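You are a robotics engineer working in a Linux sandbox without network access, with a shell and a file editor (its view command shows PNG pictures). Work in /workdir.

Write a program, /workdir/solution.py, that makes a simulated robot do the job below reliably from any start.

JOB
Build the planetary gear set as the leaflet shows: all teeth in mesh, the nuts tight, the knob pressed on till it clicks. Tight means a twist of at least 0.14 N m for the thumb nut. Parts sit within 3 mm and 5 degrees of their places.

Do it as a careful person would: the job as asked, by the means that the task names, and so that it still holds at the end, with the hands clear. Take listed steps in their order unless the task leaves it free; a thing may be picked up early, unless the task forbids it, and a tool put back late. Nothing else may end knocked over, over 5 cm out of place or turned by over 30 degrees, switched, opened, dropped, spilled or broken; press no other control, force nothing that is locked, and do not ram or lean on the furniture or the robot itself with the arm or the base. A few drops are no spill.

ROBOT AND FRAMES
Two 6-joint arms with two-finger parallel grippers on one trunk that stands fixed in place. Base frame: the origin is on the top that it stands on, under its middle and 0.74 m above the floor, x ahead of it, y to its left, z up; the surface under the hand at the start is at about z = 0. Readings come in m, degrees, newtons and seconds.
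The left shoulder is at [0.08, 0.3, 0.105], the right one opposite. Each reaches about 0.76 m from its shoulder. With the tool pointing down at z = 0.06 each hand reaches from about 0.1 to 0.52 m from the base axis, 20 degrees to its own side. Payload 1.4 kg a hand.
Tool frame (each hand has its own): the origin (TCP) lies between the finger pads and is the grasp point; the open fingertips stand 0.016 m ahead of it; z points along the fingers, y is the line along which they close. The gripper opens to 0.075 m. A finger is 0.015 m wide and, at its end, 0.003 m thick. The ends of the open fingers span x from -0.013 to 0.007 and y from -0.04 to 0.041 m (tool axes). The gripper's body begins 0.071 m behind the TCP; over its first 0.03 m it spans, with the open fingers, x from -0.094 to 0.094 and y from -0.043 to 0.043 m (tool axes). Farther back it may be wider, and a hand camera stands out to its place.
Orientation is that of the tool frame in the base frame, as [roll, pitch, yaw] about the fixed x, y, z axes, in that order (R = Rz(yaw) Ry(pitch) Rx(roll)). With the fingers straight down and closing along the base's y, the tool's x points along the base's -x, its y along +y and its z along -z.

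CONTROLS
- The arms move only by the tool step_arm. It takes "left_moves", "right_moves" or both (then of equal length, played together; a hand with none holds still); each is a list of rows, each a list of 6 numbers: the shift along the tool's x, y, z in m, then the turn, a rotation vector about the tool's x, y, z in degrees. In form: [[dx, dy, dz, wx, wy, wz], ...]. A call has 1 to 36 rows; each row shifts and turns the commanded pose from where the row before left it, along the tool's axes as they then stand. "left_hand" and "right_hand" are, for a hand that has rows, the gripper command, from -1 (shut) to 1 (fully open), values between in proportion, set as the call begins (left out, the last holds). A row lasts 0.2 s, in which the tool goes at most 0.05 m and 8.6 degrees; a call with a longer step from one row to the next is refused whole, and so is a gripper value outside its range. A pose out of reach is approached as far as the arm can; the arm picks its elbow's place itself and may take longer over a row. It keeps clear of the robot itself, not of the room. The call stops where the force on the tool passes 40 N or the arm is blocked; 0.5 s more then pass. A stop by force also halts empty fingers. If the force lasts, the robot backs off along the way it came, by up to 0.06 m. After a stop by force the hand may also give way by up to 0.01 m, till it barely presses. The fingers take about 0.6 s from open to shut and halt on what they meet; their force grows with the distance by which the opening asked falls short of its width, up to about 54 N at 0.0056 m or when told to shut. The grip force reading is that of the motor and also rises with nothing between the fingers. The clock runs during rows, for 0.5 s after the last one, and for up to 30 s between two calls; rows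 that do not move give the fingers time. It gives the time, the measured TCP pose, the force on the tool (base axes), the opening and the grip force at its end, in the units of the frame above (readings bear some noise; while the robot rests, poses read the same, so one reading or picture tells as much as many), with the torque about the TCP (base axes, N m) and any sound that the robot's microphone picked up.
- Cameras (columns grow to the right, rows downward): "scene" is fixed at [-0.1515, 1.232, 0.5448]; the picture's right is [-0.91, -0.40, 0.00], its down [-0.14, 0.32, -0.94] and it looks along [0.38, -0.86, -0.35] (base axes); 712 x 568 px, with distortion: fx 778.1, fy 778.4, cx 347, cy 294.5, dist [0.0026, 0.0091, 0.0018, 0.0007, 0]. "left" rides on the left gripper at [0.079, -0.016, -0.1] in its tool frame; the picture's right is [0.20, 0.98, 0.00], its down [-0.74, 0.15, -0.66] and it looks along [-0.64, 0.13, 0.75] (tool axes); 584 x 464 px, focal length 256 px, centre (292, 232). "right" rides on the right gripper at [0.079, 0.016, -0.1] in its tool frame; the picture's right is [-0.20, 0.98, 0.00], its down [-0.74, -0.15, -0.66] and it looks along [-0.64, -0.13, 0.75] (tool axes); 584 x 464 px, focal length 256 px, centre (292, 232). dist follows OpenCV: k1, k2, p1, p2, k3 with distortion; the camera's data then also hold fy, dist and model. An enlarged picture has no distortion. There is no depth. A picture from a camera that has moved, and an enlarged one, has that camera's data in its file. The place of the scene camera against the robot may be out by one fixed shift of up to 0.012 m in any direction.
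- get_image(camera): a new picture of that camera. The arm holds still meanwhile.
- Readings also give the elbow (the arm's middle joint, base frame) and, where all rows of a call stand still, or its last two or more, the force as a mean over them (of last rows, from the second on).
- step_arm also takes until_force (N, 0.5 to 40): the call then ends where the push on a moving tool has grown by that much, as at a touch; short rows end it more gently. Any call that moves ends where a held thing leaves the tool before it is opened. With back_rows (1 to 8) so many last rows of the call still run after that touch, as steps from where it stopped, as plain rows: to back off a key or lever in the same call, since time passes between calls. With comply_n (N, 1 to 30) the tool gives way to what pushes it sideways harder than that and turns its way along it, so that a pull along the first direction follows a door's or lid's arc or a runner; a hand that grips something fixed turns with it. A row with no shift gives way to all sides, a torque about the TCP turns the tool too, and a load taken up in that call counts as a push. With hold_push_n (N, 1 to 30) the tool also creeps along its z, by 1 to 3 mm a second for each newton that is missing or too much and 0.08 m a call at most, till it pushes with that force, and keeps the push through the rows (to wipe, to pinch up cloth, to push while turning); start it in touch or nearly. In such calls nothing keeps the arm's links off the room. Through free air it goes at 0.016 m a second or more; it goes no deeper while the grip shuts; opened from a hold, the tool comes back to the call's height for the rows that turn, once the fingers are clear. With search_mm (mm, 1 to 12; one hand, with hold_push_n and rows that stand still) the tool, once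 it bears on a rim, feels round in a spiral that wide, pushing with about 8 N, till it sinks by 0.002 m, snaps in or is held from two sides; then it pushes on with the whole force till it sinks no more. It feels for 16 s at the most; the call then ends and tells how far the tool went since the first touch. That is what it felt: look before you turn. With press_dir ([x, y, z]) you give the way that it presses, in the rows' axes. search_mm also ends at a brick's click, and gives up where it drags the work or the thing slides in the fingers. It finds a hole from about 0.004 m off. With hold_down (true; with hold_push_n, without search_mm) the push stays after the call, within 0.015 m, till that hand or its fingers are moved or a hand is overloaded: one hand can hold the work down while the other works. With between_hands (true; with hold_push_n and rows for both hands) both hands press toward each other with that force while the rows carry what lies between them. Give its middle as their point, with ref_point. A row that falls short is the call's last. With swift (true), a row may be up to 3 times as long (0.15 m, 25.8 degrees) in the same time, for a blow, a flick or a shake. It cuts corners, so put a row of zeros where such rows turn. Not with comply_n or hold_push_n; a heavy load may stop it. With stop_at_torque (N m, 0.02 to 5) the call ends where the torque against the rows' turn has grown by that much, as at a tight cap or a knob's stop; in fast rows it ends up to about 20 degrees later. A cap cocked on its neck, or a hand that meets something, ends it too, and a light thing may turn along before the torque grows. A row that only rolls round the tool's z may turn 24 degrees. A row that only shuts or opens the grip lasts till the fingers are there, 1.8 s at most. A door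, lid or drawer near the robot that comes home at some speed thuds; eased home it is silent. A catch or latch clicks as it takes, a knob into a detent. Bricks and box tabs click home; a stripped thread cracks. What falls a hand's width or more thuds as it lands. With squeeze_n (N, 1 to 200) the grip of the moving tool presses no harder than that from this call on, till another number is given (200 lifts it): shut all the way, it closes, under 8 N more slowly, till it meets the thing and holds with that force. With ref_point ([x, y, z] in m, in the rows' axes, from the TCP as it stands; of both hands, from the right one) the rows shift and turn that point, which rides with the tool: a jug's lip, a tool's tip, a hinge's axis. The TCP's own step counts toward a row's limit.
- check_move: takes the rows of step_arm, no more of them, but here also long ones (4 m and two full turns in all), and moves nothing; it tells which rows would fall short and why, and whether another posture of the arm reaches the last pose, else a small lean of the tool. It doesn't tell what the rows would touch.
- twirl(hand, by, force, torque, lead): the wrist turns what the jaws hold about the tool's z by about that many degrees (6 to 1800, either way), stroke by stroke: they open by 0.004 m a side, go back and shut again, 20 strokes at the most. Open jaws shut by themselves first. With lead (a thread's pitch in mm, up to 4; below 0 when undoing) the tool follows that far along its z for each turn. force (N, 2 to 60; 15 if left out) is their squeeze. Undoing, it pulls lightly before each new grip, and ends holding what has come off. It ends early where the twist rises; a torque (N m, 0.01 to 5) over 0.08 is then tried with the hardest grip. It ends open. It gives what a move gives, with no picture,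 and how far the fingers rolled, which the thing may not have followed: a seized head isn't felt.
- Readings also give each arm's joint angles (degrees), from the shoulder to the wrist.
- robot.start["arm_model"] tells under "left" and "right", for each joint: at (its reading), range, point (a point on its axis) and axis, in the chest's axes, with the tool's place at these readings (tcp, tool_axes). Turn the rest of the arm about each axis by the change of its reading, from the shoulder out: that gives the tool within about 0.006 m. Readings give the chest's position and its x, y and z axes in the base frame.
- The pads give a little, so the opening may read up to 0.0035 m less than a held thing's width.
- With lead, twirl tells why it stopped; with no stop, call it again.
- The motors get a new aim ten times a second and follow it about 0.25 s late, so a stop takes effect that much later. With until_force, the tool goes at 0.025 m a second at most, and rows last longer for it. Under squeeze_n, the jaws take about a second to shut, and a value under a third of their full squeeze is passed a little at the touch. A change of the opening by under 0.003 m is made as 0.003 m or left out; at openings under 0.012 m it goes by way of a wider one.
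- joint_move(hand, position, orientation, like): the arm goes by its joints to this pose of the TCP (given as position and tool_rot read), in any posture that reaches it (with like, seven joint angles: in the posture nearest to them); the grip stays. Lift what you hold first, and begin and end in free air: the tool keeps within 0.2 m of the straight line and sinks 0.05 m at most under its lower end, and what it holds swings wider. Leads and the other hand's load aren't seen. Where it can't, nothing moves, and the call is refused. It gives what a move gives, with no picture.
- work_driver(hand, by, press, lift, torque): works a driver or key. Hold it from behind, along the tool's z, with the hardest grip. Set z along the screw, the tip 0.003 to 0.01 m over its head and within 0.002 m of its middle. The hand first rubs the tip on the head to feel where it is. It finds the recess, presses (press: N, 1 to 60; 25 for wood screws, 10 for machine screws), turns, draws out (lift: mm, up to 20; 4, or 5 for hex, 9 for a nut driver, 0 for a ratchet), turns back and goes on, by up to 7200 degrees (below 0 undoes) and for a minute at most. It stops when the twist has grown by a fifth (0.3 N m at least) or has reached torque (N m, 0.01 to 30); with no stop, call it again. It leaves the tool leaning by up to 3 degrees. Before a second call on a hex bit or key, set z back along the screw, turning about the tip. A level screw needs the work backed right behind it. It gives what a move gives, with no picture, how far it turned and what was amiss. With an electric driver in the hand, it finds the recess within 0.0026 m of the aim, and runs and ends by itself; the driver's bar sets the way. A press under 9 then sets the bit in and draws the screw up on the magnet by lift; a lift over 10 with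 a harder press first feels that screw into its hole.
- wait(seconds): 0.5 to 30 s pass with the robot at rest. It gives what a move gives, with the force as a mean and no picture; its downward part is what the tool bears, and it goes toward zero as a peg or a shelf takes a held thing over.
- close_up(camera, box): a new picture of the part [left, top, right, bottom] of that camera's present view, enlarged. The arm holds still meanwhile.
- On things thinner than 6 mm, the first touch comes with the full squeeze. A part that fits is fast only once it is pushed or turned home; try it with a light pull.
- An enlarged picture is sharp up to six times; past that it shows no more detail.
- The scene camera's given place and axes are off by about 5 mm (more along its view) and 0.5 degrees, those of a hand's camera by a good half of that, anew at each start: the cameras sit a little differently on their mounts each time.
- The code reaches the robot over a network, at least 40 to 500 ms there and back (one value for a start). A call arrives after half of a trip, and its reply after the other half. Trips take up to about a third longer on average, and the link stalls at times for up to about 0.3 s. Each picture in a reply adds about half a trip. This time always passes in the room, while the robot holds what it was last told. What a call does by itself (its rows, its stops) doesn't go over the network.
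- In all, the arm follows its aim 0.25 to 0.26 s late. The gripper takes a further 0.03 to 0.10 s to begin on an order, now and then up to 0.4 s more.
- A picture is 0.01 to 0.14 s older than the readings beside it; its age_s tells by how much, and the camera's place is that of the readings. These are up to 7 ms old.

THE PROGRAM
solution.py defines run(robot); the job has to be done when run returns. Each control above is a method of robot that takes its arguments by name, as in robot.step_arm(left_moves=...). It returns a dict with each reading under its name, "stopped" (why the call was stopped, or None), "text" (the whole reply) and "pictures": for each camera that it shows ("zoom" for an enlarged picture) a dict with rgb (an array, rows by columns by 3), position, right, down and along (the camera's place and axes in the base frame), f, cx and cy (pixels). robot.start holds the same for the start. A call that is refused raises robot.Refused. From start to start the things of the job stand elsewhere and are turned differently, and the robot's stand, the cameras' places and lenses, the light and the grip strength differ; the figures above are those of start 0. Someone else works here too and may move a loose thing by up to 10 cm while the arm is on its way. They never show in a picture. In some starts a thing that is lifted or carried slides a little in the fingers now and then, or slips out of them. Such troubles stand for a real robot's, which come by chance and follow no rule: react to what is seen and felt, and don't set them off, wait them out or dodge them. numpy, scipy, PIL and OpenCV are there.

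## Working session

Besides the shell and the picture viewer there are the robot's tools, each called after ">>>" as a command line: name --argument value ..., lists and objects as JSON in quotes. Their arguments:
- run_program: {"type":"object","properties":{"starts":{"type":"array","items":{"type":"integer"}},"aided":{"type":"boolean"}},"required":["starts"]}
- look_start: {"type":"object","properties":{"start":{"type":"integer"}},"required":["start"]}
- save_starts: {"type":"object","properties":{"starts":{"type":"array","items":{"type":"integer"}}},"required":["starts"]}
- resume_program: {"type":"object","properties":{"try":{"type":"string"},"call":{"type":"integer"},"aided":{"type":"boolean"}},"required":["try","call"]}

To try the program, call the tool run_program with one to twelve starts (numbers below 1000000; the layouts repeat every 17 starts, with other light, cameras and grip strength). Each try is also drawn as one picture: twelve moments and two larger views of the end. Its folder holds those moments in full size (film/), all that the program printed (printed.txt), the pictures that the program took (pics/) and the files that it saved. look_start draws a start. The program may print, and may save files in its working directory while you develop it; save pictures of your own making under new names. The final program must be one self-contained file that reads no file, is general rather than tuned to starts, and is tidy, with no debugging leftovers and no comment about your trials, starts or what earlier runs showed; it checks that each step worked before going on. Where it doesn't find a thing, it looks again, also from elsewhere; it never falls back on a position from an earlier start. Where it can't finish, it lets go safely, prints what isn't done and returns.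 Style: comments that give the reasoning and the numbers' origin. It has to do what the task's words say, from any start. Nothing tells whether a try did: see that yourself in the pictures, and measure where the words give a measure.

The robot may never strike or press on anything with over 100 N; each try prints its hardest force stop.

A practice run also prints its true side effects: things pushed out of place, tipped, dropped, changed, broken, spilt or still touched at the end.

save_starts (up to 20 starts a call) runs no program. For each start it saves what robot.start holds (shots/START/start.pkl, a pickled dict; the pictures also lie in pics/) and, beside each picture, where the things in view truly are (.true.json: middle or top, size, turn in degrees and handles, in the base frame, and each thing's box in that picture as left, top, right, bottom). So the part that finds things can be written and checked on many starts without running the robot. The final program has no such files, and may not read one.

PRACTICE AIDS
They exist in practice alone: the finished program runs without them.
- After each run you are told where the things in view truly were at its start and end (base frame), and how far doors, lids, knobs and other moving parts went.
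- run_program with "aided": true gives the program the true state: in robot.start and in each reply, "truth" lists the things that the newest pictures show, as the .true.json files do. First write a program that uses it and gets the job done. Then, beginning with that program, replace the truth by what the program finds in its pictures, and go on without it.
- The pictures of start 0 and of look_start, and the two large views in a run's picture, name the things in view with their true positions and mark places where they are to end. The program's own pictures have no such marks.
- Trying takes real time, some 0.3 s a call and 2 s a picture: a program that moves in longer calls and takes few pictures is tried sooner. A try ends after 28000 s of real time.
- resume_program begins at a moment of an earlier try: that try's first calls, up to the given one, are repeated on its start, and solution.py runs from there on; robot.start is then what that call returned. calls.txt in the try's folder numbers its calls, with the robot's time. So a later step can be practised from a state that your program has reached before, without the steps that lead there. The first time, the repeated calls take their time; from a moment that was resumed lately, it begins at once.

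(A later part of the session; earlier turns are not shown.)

```bash
cd /workdir/dev; cat src/30_shapes.py src/40_vision.py
```

```text
# ---------------------------------------------------------------- shapes
# Every thing is a few convex solids (for its outline, for what it hides and for collisions)
# and a set of edges (for fitting it to pictures).

FACES = 18  # planes per solid: 16 sides, top and bottom


def lifted(outline, z):
    return np.c_[outline, np.full(len(outline), z)]


def circle(radius, count=16, centre=(0, 0)):
    return centre + polar(radius, np.arange(count) * TAU / count)


def rectangle(x0, x1, y0, y1):
    return np.array([[x0, y0], [x1, y0], [x1, y1], [x0, y1]])


def spun(outline, angle):
    return np.asarray(outline) @ turn(2, angle)[:2, :2].T


def traced(corners, spacing, closed=True):
    """Points along a polyline, each with its direction: rows of six numbers."""
    corners = np.vstack([corners, corners[:1]]) if closed else np.asarray(corners)
    legs = np.diff(corners, axis=0)
    lengths = norm(legs, axis=1)
    ends = np.cumsum(lengths)
    count = max(3, round(ends[-1] / spacing))
    along = (np.arange(count) + 0.5) * ends[-1] / count
    leg = np.searchsorted(ends, along)
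    direction = legs[leg] / lengths[leg, None]
    return np.c_[corners[leg + 1] - direction * (ends[leg] - along)[:, None], direction]


class Solid:
    """The convex body between two matching outlines in space."""

    def __init__(self, bottom, top):
        self.corners = np.vstack([bottom, top])
        planes = np.unique(ConvexHull(self.corners).equations.round(6), axis=0)
        self.planes = np.resize(planes, (FACES, 4))
        spacing = max(0.006, np.ptp(self.corners, axis=0).max() / 12)
        levels = np.linspace(0, 1, 2 + int(norm(top - bottom, axis=1).max() / spacing))
        rims = [bottom + share * (top - bottom) for share in levels]
        self.points = np.vstack([traced(rim, spacing)[:, :3] for rim in rims] + (rims if len(top) == 4 else []))


def prism(outline, z0, z1):
    return Solid(lifted(outline, z0), lifted(outline, z1))


class Body:
    """Solids put in their places: built from pairs of a list of solids and a pose."""

    def __init__(self, *groups):
        placed = [(solid, pose) for solids, pose in groups for solid in solids]
        self.corners = [act(pose, solid.corners) for solid, pose in placed]
        self.points = np.vstack([act(pose, solid.points) for solid, pose in placed])
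        self.planes = np.array([solid.planes @ inv(pose) for solid, pose in placed], np.float32)
        self.low = np.array([corners.min(0) for corners in self.corners])
        self.high = np.array([corners.max(0) for corners in self.corners])

    def hides(self, points, eye):
        """Which points lie behind or inside the body. It is shrunk a little, so as not to hide its own edges."""
        normals, levels = self.planes[..., :3], self.planes[..., 3] + 0.0003
        start = normals @ points.T.astype(np.float32) + levels[..., None]
        slope = (normals @ eye.astype(np.float32) + levels)[..., None] - start
        crossing = -start / np.where(slope == 0, 1e-9, slope)
        enter = np.where(slope < 0, crossing, 0).max(1)
        leave = np.where(slope >= 0, crossing, 1).min(1)
        return (enter < leave).any(0)

    def distance(self, points, limit):
        """Least distance of the points from the body (never overrated), up to limit."""
        least = limit
        near = (self.low < points.max(0) + limit).all(1) & (self.high > points.min(0) - limit).all(1)
        for k in np.flatnonzero(near):
            close = points[((points > self.low[k] - limit) & (points < self.high[k] + limit)).all(1)]
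            if len(close):
                least = min(least, (close @ self.planes[k, :, :3].T + self.planes[k, :, 3]).max(1).min())
        return least


class Shape:
    """A kind of thing, standing on z = 0. It looks the same after a turn by period (0: after any turn)."""

    def __init__(self, name, colour, period=0.0):
        self.name, self.colour, self.period = name, colour, period
        self.solids, self.cylinders, self.lines = [], [], np.zeros((0, 6))
        self.screens = []  # what hides its own edges: finer than the solids where it has teeth

    def line(self, outline, z, closed=True):
        spacing = np.clip(np.ptp(outline, axis=0).max() / 14, 0.0012, 0.005)
        self.lines = np.vstack([self.lines, traced(lifted(outline, z), spacing, closed)])
        return self

    def rim(self, radius, z, centre=(0, 0)):
        return self.line(circle(radius, 120, centre), z)

    def block(self, outline, z0, z1):
        self.solids.append(prism(outline, z0, z1))
        self.screens.append(self.solids[-1])
        return self

    def cylinder(self, radius, z0, z1, centre=(0, 0)):
        self.cylinders.append((np.array(centre), radius, z0, z1))
        return self.block(circle(radius, 16, centre), z0, z1)

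    def barrel(self, radius, z0, z1):
        return self.cylinder(radius, z0, z1).rim(radius, z0).rim(radius, z1)

    def lobed(self, radius, depth, z0, z1):
        """A grip with a wavy outline, one wave to a period."""
        angle = np.linspace(0, TAU, 240, endpoint=False)
        outline = polar(radius + depth * np.cos(angle * TAU / self.period), angle)
        for z in (z0, z1):
            self.lines = np.vstack([self.lines, traced(lifted(outline, z), radius / 16)])
        return self.block(circle(radius, 16), z0, z1)

    def teeth(self, radii, halves):
        """One tooth to a period, of these half widths at these radii (root first), 12 mm high with roof-shaped ends."""
        side, low, high = np.c_[radii, halves], 0.0016, 0.0104
        outline = np.vstack([side, side[::-1] * (1, -1)])
        outward = radii[-1] > radii[0]
        for angle in np.arange(0, TAU - 0.01, self.period):
            corners = spun(outline, angle)
            ways = [lifted(corners, high)]
            if outward:
                self.screens.append(prism(corners, low, high))
                ways += [lifted(corners, low)] + [[(*tip, low), (*tip, high)] for tip in corners[len(side) - 1:len(side) + 1]]
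            self.lines = np.vstack([self.lines] + [traced(way, 0.0025, False) for way in ways])
        if outward:
            self.screens.append(prism(circle(radii[0]), 0, 0.012))
            self.solids.append(prism(circle(radii[-1] - 0.001), 0, 0.012))
        return self

    def edges(self, eye):
        """The fixed edges, and the flanks of the cylinders as seen from eye."""
        edges = [self.lines]
        for centre, radius, z0, z1 in self.cylinders:
            sight = eye[:2] - centre
            if norm(sight) > 1.5 * radius:
                for way in (-1, 1):
                    flank = centre + polar(radius, bearing_of(sight) + way * np.arccos(radius / norm(sight)))
                    edges.append(traced([[*flank, z0], [*flank, z1]], max(0.0012, (z1 - z0) / 14), False))
        return np.vstack(edges)

    @property
    def height(self):
        return max(solid.corners[:, 2].max() for solid in self.solids)

    @property
    def radius(self):
        return max(norm(solid.corners[:, :2], axis=1).max() for solid in self.solids)


# The measures of the kit, in metres, were taken from close pictures of its parts.
POST_ANGLES = rad([90, 210, 330])
POSTS = polar(0.036, POST_ANGLES)
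POST_TOP, PIN_TOP, DISC_TOP = 0.076, 0.0465, 0.014


def stand_shape():
    shape = Shape("stand", "cream", TAU)
    corner = 0.0675 + polar(0.0105, np.linspace(0, TAU / 4, 4))
    plate = np.vstack([spun(corner, k * TAU / 4) for k in range(4)])
    shape.block(plate, 0, 0.0097).line(plate, 0.002).line(plate, 0.0097)
    shape.block(circle(0.0719), 0.0097, DISC_TOP).rim(0.0719, 0.0097).rim(0.0719, DISC_TOP)
    shape.cylinder(0.00383, 0.024, PIN_TOP).rim(0.00296, PIN_TOP)
    for angle, post in zip(POST_ANGLES, POSTS):
        pad = spun(rectangle(-0.070, -0.0576, -0.0108, 0.0108), angle)
        shape.block(pad, DISC_TOP, 0.022).line(pad, 0.022)
        shape.cylinder(0.00383, 0.018, POST_TOP - 0.001, post).rim(0.00296, POST_TOP, post)
    return shape


def ring_shape():
    shape = Shape("ring gear", "teal", TAU / 38).rim(0.06775, 0).rim(0.06775, 0.017).rim(0.0602, 0.017)
    for k in range(16):
        ends = (k + np.array([0, 1, 1, 0])) * TAU / 16
        shape.block(polar(np.array([0.06775, 0.06775, 0.0605, 0.0605]), ends), 0, 0.017)
    return shape.teeth((0.0602, 0.0547), (0.0042, 0.00115))


def carrier_shape():
    shape = Shape("carrier", "grey", TAU / 3).block(circle(0.019), 0, 0.008).rim(0.01125, 0.008)
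    arm = np.vstack([[0.0155, -0.011], (0.036, 0) + polar(0.011, np.linspace(-TAU / 4, TAU / 4, 13)), [0.0155, 0.011]])
    hub = polar(0.019, rad(np.linspace(42, 78, 6)))
    outline = np.vstack([spun(np.vstack([arm, hub]), angle) for angle in POST_ANGLES])
    for angle, post in zip(POST_ANGLES, POSTS):
        shape.block(spun(arm, angle), 0, 0.008).rim(0.0046, 0.008, post)
    return shape.line(outline, 0).line(outline, 0.008)


STAND, RING, CARRIER = stand_shape(), ring_shape(), carrier_shape()
SHORT = Shape("short spacer", "black").barrel(0.00797, 0.0001, 0.0079).rim(0.00485, 0.008)
BEARING = Shape("bearing", "black").barrel(0.011, 0, 0.007).rim(0.00946, 0.007).rim(0.00582, 0.007).rim(0.00457, 0.007)
PLANET = (Shape("planet gear", "yellow", TAU / 14).teeth((0.0169, 0.0206, 0.0234), (0.0025, 0.00235, 0.00095))
          .cylinder(0.01443, 0.012, 0.0215).rim(0.01443, 0.012).rim(0.0143, 0.022).rim(0.0085, 0.022).rim(0.0077, 0.021))
SUN = (Shape("sun gear", "red", TAU / 10).teeth((0.0112, 0.0145, 0.0174), (0.0022, 0.0023, 0.0009))
       .cylinder(0.009, 0.012, 0.0297).rim(0.009, 0.0297).cylinder(0.0055, 0.0297, 0.0368).rim(0.0055, 0.0368).rim(0.00435, 0.038))
LONG = Shape("long spacer", "white").barrel(0.00726, 0, 0.026).rim(0.005, 0.026).rim(0.0042, 0.0252)
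LONG_TOP = Shape("long spacer", "white").block(circle(0.0075), 0.025, 0.026)
NUT = (Shape("thumb nut", "black", TAU / 18).block(circle(0.008), 0, 0.0028).lobed(0.01257, 0.00038, 0.0028, 0.01365)
       .rim(0.0055, 0.014).rim(0.0046, 0.014))
KNOB = Shape("knob", "red", TAU / 12).cylinder(0.01, 0, 0.0289).rim(0.01, 0).lobed(0.0207, 0.0014, 0.0289, 0.0414)
PARTS = (SHORT, BEARING, PLANET, SUN, RING, LONG, CARRIER, NUT, KNOB)


def finger(way):
    """A finger whose pad lies at y = 0: straight on the camera's side, flaring on the other."""
    return Solid(lifted(rectangle(-0.006, 0.0075, 0, way * 0.0025), TIP),
                 lifted(rectangle(-0.055, 0.010, 0, way * 0.021), -0.047))


def jaws_shape(width):
    """The outline of the open fingers' ends, as their camera sees it."""
    shape = Shape("fingers", "black").block(circle(0.001), -0.2, -0.199)
    for way in (-1, 1):
        y = way * width / 2
        for ends in ([(-0.0082, y, 0.013), (-0.0303, y, -0.019)], [(-0.004, y, TIP), (0.0056, y, TIP)],
                     [(0.0076, y + way * 0.00225, 0.014), (0.0087, y + way * 0.0046, -0.004)]):
            shape.lines = np.vstack([shape.lines, traced(ends, 0.0012, False)])
    return shape


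FINGERS = {way: [finger(way)] for way in (-1, 1)}
# The fingers' brackets, their rails and the gripper's body.
PALM = [prism(rectangle(-0.08, -0.042, -0.035, 0.035), -0.06, -0.036),
        prism(rectangle(-0.1, 0.01, -0.043, 0.043), -0.075, -0.054),
        prism(rectangle(-0.094, 0.02, -0.043, 0.043), -0.125, -0.07)]
CAMERA = [prism(rectangle(0.02, 0.094, -0.03, 0.03), -0.125, -0.092)]
# One box round each of upper arm, forearm, wrist motor and roll motor, in the frames that links() gives.
LINKS = [[prism(rectangle(-0.04, 0.04, -0.045, 0.045), 0, 0.3)],
         [prism(rectangle(0, 0.27, -0.04, 0.04), 0.01, 0.1)],
         [prism(rectangle(0.035, 0.112, -0.036, 0.036), -0.04, 0.103)],
         [prism(rectangle(0.03, 0.09, -0.036, 0.036), -0.036, 0.036)]]
# The arms' feet and the leaning pole between them.
TRUNK = [prism(circle(0.048, 16, (-0.005, 0.005)), 0, 0.04),
         Solid(lifted(circle(0.04, 16, (-0.005, 0.005)), 0.04), lifted(circle(0.03, 16, (-0.25, 0.005)), 0.6))]
for foot in (-0.3, 0.3):
    TRUNK += [prism(rectangle(0.022, 0.098, foot - 0.102, foot + 0.102), 0, 0.008), prism(circle(0.05, 16, (0.06, foot)), 0, 0.14)]
# The leaflet's easel: its foot line runs along y through the origin, and its board leans back toward +x.
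LEAFLET_WIDTH = 0.405
LEAFLET = [Solid(lifted(rectangle(0, 0.2, -0.215, 0.215), 0), lifted(rectangle(0.14, 0.2, -0.215, 0.215), 0.28))]


def hand_groups(tool, width):
    return [(FINGERS[way], tool @ shift(0, way * width / 2, 0)) for way in (-1, 1)] + [(PALM, tool)]


# ---------------------------------------------------------------- pictures and edge fitting

# Brightness, red against green, and yellow against blue: an edge may show in any of them.
CHANNELS = np.array([[0.3, 0.5, 0.2], [0.7, -0.7, 0], [0.35, 0.35, -0.7]], np.float32).T


class Picture:
    """A hand camera's picture. Its place follows from the joint readings, so it improves with the calibration."""

    def __init__(self, arm, shot):
        self.arm, self.rgb, self.width = arm, shot["rgb"], arm.width
        self.f, self.centre = shot["f"], np.array([shot["cx"], shot["cy"]]) - 0.5
        self.size = np.array(self.rgb.shape[1::-1])
        q = inverse(arm.side, camera_frame(shot) @ inv(arm.given_mount))
        self.q = arm.q if q is None else q

    @property
    def tool(self):
        return self.arm.pose_at(self.q)

    @property
    def camera(self):
        return self.tool @ self.arm.mount

    def pixels(self, seen):
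        """Pixels of points in the camera's frame."""
        return self.f * seen[..., :2] / np.maximum(seen[..., 2:], 1e-3) + self.centre

    def project(self, points):
        return self.pixels(act(inv(self.camera), points))

    def ground(self, pixels, z=0.0):
        """Where the rays of these pixels meet the level z."""
        camera, pixels = self.camera, np.asarray(pixels, float)
        rays = np.concatenate([(pixels - self.centre) / self.f, np.ones_like(pixels[..., :1])], -1) @ camera[:3, :3].T
        return camera[:3, 3] + rays * (z - camera[2, 3]) / np.minimum(rays[..., 2:], -1e-3)

    def contains(self, pixels, border=2):
        return ((pixels > border) & (pixels < self.size - 1 - border)).all(-1)

    def silhouette(self, body):
        mask, view = np.zeros(self.rgb.shape[:2], np.uint8), inv(self.camera)
        for corners in body.corners:
            pixels = np.clip(self.pixels(act(view, corners)), -4000, 4000)
            cv2.fillConvexPoly(mask, cv2.convexHull(np.round(pixels * 16).astype(np.int32)), 1, shift=4)
        return mask


def photograph(arm, points=None):
    """The hand camera's view, enlarged round these points (by 6 at most, past which it gains no detail)."""
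    if points is None:
        return Picture(arm, arm.robot.get_image(camera=arm.name)["pictures"][arm.name])
    whole = Picture(arm, arm.robot.start["pictures"][arm.name])
    pixels = np.clip(whole.pixels(act(inv(arm.camera), points)), 0, whole.size)
    half = whole.size / 2 * np.clip((np.ptp(pixels, axis=0) / whole.size).max(), 1 / 6, 0.99)
    middle = np.clip((pixels.min(0) + pixels.max(0)) / 2, half, whole.size - half)
    box = np.r_[middle - half, middle + half].astype(int).tolist()
    return Picture(arm, arm.robot.close_up(camera=arm.name, box=box)["pictures"]["zoom"])


def overview(arm):
    """The upper half of the hand camera's view, which the fingers leave free, at twice the size."""
    tiles = [arm.robot.close_up(camera=arm.name, box=[x, 0, x + 292, 232])["pictures"]["zoom"] for x in (0, 292)]
    return Picture(arm, {**tiles[0], "rgb": np.hstack([tile["rgb"] for tile in tiles])})


def surroundings(shape, pose, margin):
    """Points that a picture has to hold in order to show the shape with this margin."""
    outline = circle(shape.radius + margin)
    return act(pose, np.vstack([lifted(outline, 0), lifted(outline, shape.height)]))


def sample(image, pixels):
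    return cv2.remap(image, pixels.astype(np.float32), None, cv2.INTER_LINEAR, borderMode=cv2.BORDER_REPLICATE)


def edge_candidates(image, pixels, normals, reach):
    """Offsets and strengths of the three strongest edges along each normal."""
    offsets = np.arange(-reach - 2, reach + 3.0)
    track = pixels[:, None] + offsets[:, None] * normals[:, None]
    sideways = (normals[:, ::-1] * [1, -1])[:, None]
    profile = sum(sample(image, track + k * sideways) for k in (-1.2, 0, 1.2)) / 3
    slope = norm(profile[:, 2:] - profile[:, :-2], axis=2) / 2
    before, here, after = slope[:, :-2], slope[:, 1:-1], slope[:, 2:]
    strength = np.where((here >= before) & (here > after), here, 0)
    place = offsets[2:-2] + 0.5 * (before - after) / np.minimum(before - 2 * here + after, -1e-6)
    best = np.argsort(-strength, 1)[:, :3]
    strength = np.take_along_axis(strength, best, 1)
    return np.where(strength > 0, np.take_along_axis(place, best, 1), 99), strength


def best_shift(image, pixels, normals, reach):
    """The shift in the picture that lays the model's edges on the most edges of like direction."""
    stride = max(1, reach // 14)
    smooth = cv2.GaussianBlur(image, (0, 0), 0.6 * stride)
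    gx, gy = cv2.Sobel(smooth, -1, 1, 0), cv2.Sobel(smooth, -1, 0, 1)
    weight = 1 / ((gx * gx + gy * gy).sum(2) + (40 / stride) ** 2)
    direction = np.dstack([(gx * gx - gy * gy).sum(2) * weight, 2 * (gx * gy).sum(2) * weight])
    steps = np.arange(-reach, reach + 1, stride)
    shifts = np.stack(np.meshgrid(steps, steps), -1).reshape(-1, 2)
    found = cv2.remap(direction, (pixels[:, None] + shifts).astype(np.float32), None, cv2.INTER_NEAREST)
    wanted = np.c_[normals[:, 0] ** 2 - normals[:, 1] ** 2, 2 * normals[:, 0] * normals[:, 1]]
    return shifts[(found * wanted[:, None]).sum(2).mean(0).argmax()]


class Fit:
    """Moves a shape from a guessed pose until its edges lie on those of a picture.

    doubt gives the guess's standard deviations along and about its own axes; search and reach (metres)
    bound the first sideways search and the edge search; cover holds whatever may hide the shape.
    quality is the share of the visible edge points that found an edge, count their number.
    """

    def __init__(self, picture, shape, guess, doubt, cover=(), search=0.0, reach=0.002):
        self.picture, self.shape = picture, shape
        self.cover = [] if cover is None else list(cover) + hand_groups(picture.tool, picture.width)
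        self.seen = first = inv(picture.camera) @ guess
        self.quality = self.count = 0
        image = cv2.GaussianBlur(picture.rgb.astype(np.float32), (0, 0), 0.8) @ CHANNELS
        scale = picture.f / max(first[2, 3], 0.05)
        if search:
            points, pixels, normals = self.visible_edges()
            if len(points) < 12:
                return
            self.seen = shift(*best_shift(image, pixels, normals, int(search * scale)) / scale, 0) @ first
        prior = np.diag(1 / np.square(doubt))
        for span in np.geomspace(np.clip(reach * scale, 4, 24), 3, 3).round().astype(int):
            points, pixels, normals = self.visible_edges()
            if len(points) < 12:
                return
            offsets, strength = edge_candidates(image, pixels, normals, span)
            trust = strength ** 2.5 / (strength ** 2 + 25) / 4
            for spread in np.geomspace(span / 2, max(span / 6, 0.8), 5):
                seen = act(self.seen, points)
                misses = offsets - ((picture.pixels(seen) - pixels) * normals).sum(1)[:, None]
                weights = trust * np.exp(-0.5 * (misses / spread) ** 2)
                weights /= weights.sum(1, keepdims=True) + 0.1
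                push = picture.f / seen[:, 2:] * np.c_[normals, -(normals * seen[:, :2]).sum(1) / seen[:, 2]]
                push = push @ self.seen[:3, :3]
                slopes = np.c_[push, np.cross(points, push)] / (2 * spread)
                self.information = (slopes.T * weights.sum(1)) @ slopes
                pull = slopes.T @ (weights * misses).sum(1) / (2 * spread) - prior @ to_vector(inv(first) @ self.seen)
                self.seen = self.seen @ to_pose(np.linalg.solve(self.information + prior, pull))
        self.points, self.support = points, weights.sum(1)
        self.quality, self.count = np.mean(self.support > 0.5), len(points)

    @property
    def pose(self):
        return self.picture.camera @ self.seen

    def visible_edges(self):
        """The edge points in view: in the shape's frame, as pixels, and their normals in the picture."""
        picture, pose = self.picture, self.pose
        edges = self.shape.edges(inv(self.seen)[:3, 3])
        edges = edges[picture.contains(picture.pixels(act(self.seen, edges[:, :3])))]
        body = Body((self.shape.screens, pose), *self.cover)
        edges = edges[~body.hides(act(pose, edges[:, :3]), picture.camera[:3, 3])]
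        pixels = picture.pixels(act(self.seen, edges[:, :3]))
        along = picture.pixels(act(self.seen, edges[:, :3] + 1e-4 * edges[:, 3:])) - pixels
        return edges[:, :3], pixels, along[:, ::-1] * [1, -1] / (norm(along, axis=1)[:, None] + 1e-12)



PRESENT = 0.45  # a part that is there fits with a quality of 0.55 to 1, one that isn't with 0.35 at most


def fit_any_turn(picture, shape, guess, doubt, cover=(), search=0.0):
    """The best fit from first guesses whose teeth or lobes stand 3 mm apart."""
    count = int(np.clip(np.ceil(shape.period * shape.radius / 0.003), 1, 12))
    angles = [wrap(k / count, 1) * shape.period for k in range(count)]
    return max((Fit(picture, shape, guess @ turn(2, angle), doubt, cover, search) for angle in angles), key=lambda fit: fit.quality)


def leeway(shape, place, lean):
    """The doubt about a part's pose: of its place, of its lean, and of its turn if that shows."""
    return [place] * 3 + [lean] * 2 + [0.2 if shape.period else 1e-4]
```

```bash
cd /workdir/dev; cat src/45_blobs.py src/50_bench.py src/55_calib.py
```

```text
# ---------------------------------------------------------------- finding things on the wood
# Colours are logarithms of ratios (red/green, green/blue) and of brightness, taken relative to the
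# wood around: that cancels each camera's cast and exposure, and most shadows.


def log_colours(rgb):
    red, green, blue = np.log(cv2.GaussianBlur(rgb.astype(np.float32), (0, 0), 0.8) + 8).transpose(2, 0, 1)
    return np.dstack([red - green, green - blue, green])


def wood_tint(pictures):
    """The commonest warm colour in these pictures."""
    colours = np.vstack([log_colours(picture.rgb[::6, ::6]).reshape(-1, 3) for picture in pictures])
    warm = colours[(colours[:, 0] + colours[:, 1] > 0.33) & (colours[:, 2] > 4.2)]
    return np.median(warm, 0)


def hull_of(mask):
    corners = cv2.findNonZero(mask.astype(np.uint8))
    return mask if corners is None else cv2.fillConvexPoly(np.zeros(mask.shape, np.uint8), cv2.convexHull(corners), 1) > 0


class Blobs:
    """Splits a picture into bare wood and patches of other colours."""

    def __init__(self, picture, tint):
        self.picture = picture
        colours = log_colours(picture.rgb) - tint.astype(np.float32)
        small = cv2.resize(colours, None, fx=1 / 8, fy=1 / 8, interpolation=cv2.INTER_AREA)
        woody = ((np.abs(small - (0, 0, 0.1)) < (0.09, 0.14, 0.7)).all(2)).astype(np.float32)[..., None]
        spread = np.clip(picture.f / 250, 2, 8)
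        around = cv2.GaussianBlur(small * woody, (0, 0), spread) / (cv2.GaussianBlur(woody, (0, 0), spread)[..., None] + 0.02)
        self.colours = colours - cv2.resize(around, tuple(picture.size))
        red, yellow, light = self.colours.transpose(2, 0, 1)
        self.hues = {"red": red > 0.35, "yellow": (yellow > 0.35) & (red < 0.35), "teal": red < -0.45}
        other = (red + yellow < -0.15) | (light < -0.62) | (red > 0.35) | (yellow > 0.35)
        hand = picture.silhouette(Body(*hand_groups(picture.tool, picture.width)))
        self.clear = cv2.dilate(hand, np.ones((3, 3)), iterations=int(picture.f / 30)) == 0
        self.other = cv2.morphologyEx(other.astype(np.uint8), cv2.MORPH_CLOSE, np.ones((3, 3))) & self.clear
        self.wood = self.clear & (self.other == 0)
        self.border = cv2.erode(self.clear.astype(np.uint8), np.ones((3, 3)), borderValue=0) == 0
        self.pale = red + yellow < -0.08

    def patches(self):
        """Filled masks of the patches that are no smaller than a spacer and no larger than the stand."""
        for contour in cv2.findContours(self.other, cv2.RETR_EXTERNAL, cv2.CHAIN_APPROX_SIMPLE)[0]:
            if len(contour) > 4:
                footprint = self.picture.ground(contour[:, 0])[:, :2].astype(np.float32)
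                if 0.7e-4 < cv2.contourArea(footprint) < 0.045 and norm(footprint - self.picture.arm.base, axis=1).max() < 1:
                    yield cv2.drawContours(np.zeros_like(self.other), [contour], 0, 1, -1) > 0

    def candidates(self, patch):
        """The kinds that a patch of this colour may be."""
        coloured = (self.other[patch] > 0).sum()
        for hue, mask in self.hues.items():
            if mask[patch].sum() > 0.45 * coloured:
                return [shape for shape in PARTS if shape.colour == hue]
        light = np.median(self.colours[patch][:, 2])
        return [STAND, CARRIER, BEARING] + [SHORT, NUT] * bool(light < -0.45) + [LONG] * bool(light > -0.5)

    def match(self, patch, shape):
        """Lays the shape's outline on the patch; gives their overlap (0 to 1) and the shape's pose."""
        picture, best = self.picture, (0, None)
        if shape is CARRIER:
            patch = patch & (self.other > 0)
        if shape is RING:
            patch = hull_of(patch) & self.clear
        rows, columns = np.nonzero(patch)
        level = np.vstack([solid.corners for solid in shape.solids])[:, 2].min() / 2 + shape.height / 2
        middle = picture.ground([columns.mean(), rows.mean()], level)
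        for yaw in {STAND: rad(np.arange(0, 90, 10)), CARRIER: rad(np.arange(0, 120, 12))}.get(shape, [0]):
            place = middle[:2]
            for _ in range(4 if shape in (STAND, RING) else 2):
                outline = picture.silhouette(Body((shape.solids, standing(*place, 0, yaw)))) > 0
                outline = (hull_of(outline) if shape is RING else outline) & self.clear
                moments = cv2.moments(outline.astype(np.uint8), True)
                if not 0.35 < moments["m00"] / len(rows) < 3:
                    return best
                centre = np.array([moments["m10"], moments["m01"]]) / moments["m00"]
                place = place + (middle - picture.ground(centre, level))[:2]
            common = np.count_nonzero(outline & patch)
            best = max(best, (common / (moments["m00"] + len(rows) - common), standing(*place, 0, yaw)), key=lambda match: match[0])
        return best

    def share_in_view(self, shape, pose):
        pixels = self.picture.project(act(pose, np.vstack([solid.points for solid in shape.solids])))
        inside = pixels[self.picture.contains(pixels, 4)].astype(int)
        return self.clear[inside[:, 1], inside[:, 0]].sum() / len(pixels)

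    def things(self):
        """Shape, pose and overlap of what the patches most likely are. Only large things may be partly out of view."""
        for patch in self.patches():
            cut = (patch & self.border).any()
            shapes = [shape for shape in self.candidates(patch) if not cut or shape in (STAND, RING)]
            matches = [(*self.match(patch, shape), shape) for shape in shapes]
            if LONG in shapes:  # its flank mirrors the wood: it may show as only a little paler, or not at all
                near = cv2.dilate(patch.astype(np.uint8), np.ones((3, 3)), iterations=int(np.sqrt(patch.sum()) / 2)) > 0
                matches.append((*self.match(patch | self.pale & near, LONG), LONG))
                if np.percentile(self.colours[patch][:, 2], 60) > 0:
                    matches.append((*self.match(patch, LONG_TOP), LONG))
            overlap, pose, shape = max(matches, key=lambda match: match[0], default=(0, None, None))
            if overlap > (0.7 if cut else 0.5) and self.share_in_view(shape, pose) > 0.45:
                yield shape, pose, overlap



# ---------------------------------------------------------------- what stands where, and free paths


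class Thing:
    def __init__(self, shape, pose):
        self.shape, self.pose = shape, pose
        self.votes = {}  # evidence for each kind that it may be
        self.misses = 0  # how often a close look did not bear it out

    @property
    def place(self):
        return self.pose[:2, 3]

    @property
    def weight(self):
        return sum(self.votes.values())

    def add(self, shape, pose, weight):
        share = weight / (self.weight + weight)
        self.votes[shape] = self.votes.get(shape, 0) + weight
        self.shape = max(self.votes, key=self.votes.get)
        self.pose = standing(*self.place + share * (pose[:2, 3] - self.place), 0, yaw_of(pose if share > 0.5 else self.pose))


class TableMap:
    """The table from above in cells of 5 mm: how often each was seen, as bare wood, and as printed paper."""

    CELL, CORNER, SIZE = 0.005, np.array([-0.2, -1.0]), (260, 400)

    def __init__(self):
        cells = np.moveaxis(np.indices(self.SIZE), 0, -1)
        self.points = np.dstack([self.CORNER + cells * self.CELL, np.zeros(self.SIZE)])
        self.layers = np.zeros(self.SIZE + (3,), np.float32)

    def add(self, blobs):
        picture, light = blobs.picture, blobs.colours[..., 2]
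        strokes = cv2.medianBlur(light, 5) - cv2.blur(light, (9, 9)) < -0.12
        paper = (blobs.other > 0) & (light > -0.7) & (blobs.colours[..., :2].sum(2) > -0.6)
        printed = paper & (cv2.blur((strokes & ~blobs.wood).astype(np.float32), (41, 41)) > 0.03)
        layers = np.dstack([blobs.clear, blobs.wood, printed]).astype(np.float32)
        layers = cv2.remap(layers, picture.project(self.points).astype(np.float32), None, cv2.INTER_NEAREST)
        # Errors of the camera's tilt grow with the square of the range, so near views count for more.
        self.layers += layers / (norm(self.points - picture.camera[:3, 3], axis=2)[..., None] / 0.5) ** 4

    def shares(self, places):
        """Shares of wood and of print at these places; none where the table was never seen."""
        cells = ((places - self.CORNER) / self.CELL)[..., ::-1].astype(np.float32)
        layers = cv2.remap(self.layers, cells.reshape(-1, cells.shape[-2], 2), None, cv2.INTER_LINEAR)
        return (layers[..., 1:] / (layers[..., :1] + 1e-3)).reshape(places.shape)

    def leaflet(self, stand):
        """The leaflet's foot line: print behind it, wood before it and beside it. It faces the stand."""
        across = np.linspace(-0.48, 0.48, 13) * LEAFLET_WIDTH
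        face = np.array([(x, y) for x in (0.004, 0.015, 0.04, 0.09) for y in across])
        front = np.array([(x, y) for x in (-0.006, -0.015, -0.03) for y in across])
        sides = np.array([(x, way * y * LEAFLET_WIDTH) for x in (0.005, 0.02) for y in (0.52, 0.55, 0.6) for way in (-1, 1)])

        def score(places, yaw):
            wood, printed = np.moveaxis(self.shares(places[:, None] + spun(np.vstack([face, front, sides]), yaw)), 2, 0)
            behind, before, beside = np.split(wood, np.cumsum([len(face), len(front)]), axis=1)
            return printed[:, :len(face)].mean(1) - behind.mean(1) + before.mean(1) + beside.mean(1)

        best = -np.inf, None, None
        for yaw in rad(np.arange(-90, 91, 4)):
            places = stand + spun(grid(0.3, 0.012) + (0.4, 0), yaw)
            scores = score(places, yaw)
            best = max(best, (scores.max(), places[scores.argmax()], yaw), key=lambda found: found[0])
        for yaw in best[2] + rad(np.arange(-4, 4.1, 1)):
            places = best[1] + grid(0.018, 0.003)
            scores = score(places, yaw)
            best = max(best, (scores.max(), places[scores.argmax()], yaw), key=lambda found: found[0])
        return standing(*best[1], 0, best[2]) if best[0] > 1.6 else None


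class Room:
    """Measures how clear one arm, with its fingers at this width and this load, is of the given obstacles."""

    UPPER = Body((LINKS[0], np.eye(4)))

    def __init__(self, arm, obstacles, width, load=None):
        self.arm, self.obstacles = arm, Body(*obstacles)
        groups = hand_groups(np.eye(4), width) + [(CAMERA, np.eye(4))]
        self.bulk = Body(*groups[2:]).points
        self.hand = Body(*groups, *([(load.shape.solids, load.pose)] if load else []))

    def gap(self, q, limit=0.03):
        """Least distance from any obstacle, and of the hand's body from the table and its own upper arm, up to limit."""
        frames = links(self.arm.side, q + self.arm.offset)
        tool = frames[-1] @ self.arm.skew
        points = [act(tool, self.hand.points)] + [act(pose, link[0].points) for pose, link in zip(frames[1:], LINKS[1:])]
        gap = min(limit, act(tool, self.bulk)[:, 2].min())
        gap = self.UPPER.distance(act(inv(frames[0]), points[0]), gap) if gap > -0.004 else gap
        gap = self.obstacles.distance(np.vstack(points), gap) if gap > -0.004 else gap
        return self.hand.distance(act(inv(tool), self.obstacles.points), gap) if gap > -0.004 else gap

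    def height(self, q):
        return act(self.arm.pose_at(q), self.hand.points)[:, 2].min()

    def route(self, goal):
        """Joint-space legs to the goal that keep clear of everything and stay above the loose parts."""
        start = self.arm.q
        gap = min(0.025, self.gap(start), self.gap(goal)) - 0.003
        height = min(0.08, self.height(start), self.height(goal)) - 0.004

        def detours(q):
            raised = [q - rad([0, lift, 0, 0, 0, 0]) for lift in (8, 16)]
            return [[]] + [[via] for via in raised + [tucked(q)]] + [[raised[0], tucked(q)]]

        def clear(a, b):
            count = 2 + int(np.abs((b - a) * (0.5, 0.5, 0.4, 0.25, 0.2, 0.15)).sum() / 0.015)
            shares = sorted(np.arange(1, count + 1) / count, key=lambda share: abs(share - 0.5))
            return all(self.height(q) > height and self.gap(q, gap + 0.001) > gap for q in a + np.outer(shares, b - a))

        paths = [out + back[::-1] + [goal] for out in detours(start) for back in detours(goal)]
        known = {}
        for path in sorted(paths, key=lambda path: np.abs(np.diff([start] + path, axis=0)).sum()):
            for a, b in zip([start] + path, path):
                key = a.tobytes(), b.tobytes()
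                known[key] = known[key] if key in known else clear(a, b)
                if not known[key]:
                    break
            else:
                return path
        return None


def tucked(q):
    """The arm drawn in over its own foot, the hand 0.25 m up: above the parts and short of the leaflet."""
    return np.r_[q[0], rad([-30, 102, 80, 90]), q[5]]


PARKED = tucked(rad([-90, 0, 0, 0, 0, 0]))

# ---------------------------------------------------------------- calibration
# The hands lie some degrees from where they are read. Constant errors of the joint readings and a small
# skew of the hand explain that to about 0.8 mm and 0.25 degrees; views of the stand reveal them.

LOOSE = (0.02, 0.02, 0.04, 0.06, 0.06, 0.15)  # doubt about a pose seen with an uncalibrated arm


def calibrate(arms, fits):
    """Sets the arms' errors so that all these fits of the stand agree, and gives the stand's pose."""
    first = standing(*fits[0].pose[:2, 3], 0, yaw_of(fits[0].pose))
    floor = np.diag(np.square([0.0008] * 3 + [0.004] * 3))
    weights = [np.linalg.cholesky(np.linalg.inv(4 * np.linalg.inv(fit.information + np.eye(6)) + floor)).T for fit in fits]
    doubt = np.tile([0.035] * 6 + [0.002] * 3 + [0.007] * 3, len(arms))

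    def misses(x):
        for arm, errors in zip(arms, x[3:].reshape(-1, 12)):
            arm.offset, arm.skew = errors[:6], to_pose(errors[6:])
        view = inv(first @ standing(x[0], x[1], 0, x[2]))
        return np.concatenate([weight @ to_vector(view @ fit.pose) for weight, fit in zip(weights, fits)] + [x[3:] / doubt])

    start = np.concatenate([np.zeros(3)] + [np.r_[arm.offset, to_vector(arm.skew)] for arm in arms])
    x = least_squares(misses, start, x_scale=0.01, loss="soft_l1", f_scale=2, max_nfev=15).x
    misses(x)
    return first @ standing(x[0], x[1], 0, x[2])


def fit_stand_anyhow(picture, pose, cover=()):
    """The square plate leaves four ways for the posts to stand: all are fitted, the best first."""
    fits = [Fit(picture, STAND, pose @ turn(2, k * TAU / 4), LOOSE, cover, reach=0.02) for k in range(4)]
    fits = [Fit(picture, STAND, fit.pose, LOOSE, cover, reach=0.005) for fit in fits]
    return sorted(fits, key=lambda fit: -fit.quality)


def measure_mount(arm):
    """Finds the open fingertips in their own camera, which sits some millimetres off its given place."""
    shape, doubt = jaws_shape(arm.width), [0.003] * 3 + [0.001] * 3
    picture = photograph(arm, act(arm.pose, shape.lines[:, :3] * (1.5, 1.25, 1.5)))
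    fit = Fit(picture, shape, picture.tool, doubt, None, search=0.008, reach=0.004)
    fit = Fit(picture, shape, fit.pose, doubt, None)
    if fit.quality > arm.mount_quality:
        # The camera stays where the calibration has it; it is the tool that moves.
        arm.skew, arm.mount, arm.mount_quality = arm.skew @ arm.mount @ fit.seen, inv(fit.seen), fit.quality


def viewpoints(room, target, chance, count):
    """Random joint angles, well clear of everything, from which the target shows above the fingertips."""
    arm, sight, found = room.arm, np.array([0, -0.45, 1]) / np.hypot(0.45, 1), []
    for _ in range(4000):
        rotation = hand_pose((0, 0, 0), chance.uniform(0, TAU), chance.uniform(-0.3, 0.8)) @ turn(0, chance.uniform(-0.5, 0.5))
        distance = chance.uniform(0.2, 0.3 + 0.4 * norm(target[:2] - arm.base))
        pose = frame(position=target - act(rotation @ arm.mount, distance * sight)) @ rotation
        q = arm.joints(pose, rad(8)) if pose[2, 3] > 0.13 and len(found) < count else None
        if q is not None and room.gap(q, 0.04) >= 0.04:
            found.append((q, distance))
    return found


def telling_views(room, stand, chance, count):
    """Joint angles for views of the stand, each picked for what it adds to the knowledge of the arm's errors."""
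    arm, views = room.arm, []
    for q, distance in viewpoints(room, stand[:3, 3] + 0.03 * UP, chance, 120):
        seen = inv(stand) @ arm.pose_at(q)
        nudged = [arm.pose_at(q + 1e-4 * unit) for unit in np.eye(6)]
        nudged += [arm.pose_at(q) @ to_pose(1e-4 * unit) for unit in np.eye(6)]
        nudged += [standing(*1e-4 * unit) @ arm.pose_at(q) for unit in np.eye(4)[[0, 1, 3]]]
        slopes = np.array([to_vector(inv(stand) @ other @ inv(seen)) for other in nudged]).T / 1e-4
        views.append((q, slopes / np.array([0.0008] * 3 + [0.004] * 3)[:, None] * min(1, 0.27 / distance)))
    known, picked = np.diag(1 / np.square([0.035] * 6 + [0.002] * 3 + [0.007] * 3 + [0.1] * 3)), []
    while views and len(picked) < count:
        q, slopes = views.pop(int(np.argmax([np.linalg.slogdet(known + slopes.T @ slopes)[1] for _, slopes in views])))
        known += slopes.T @ slopes
        picked.append(q)
    return sorted(picked, key=lambda q: q[5])
```

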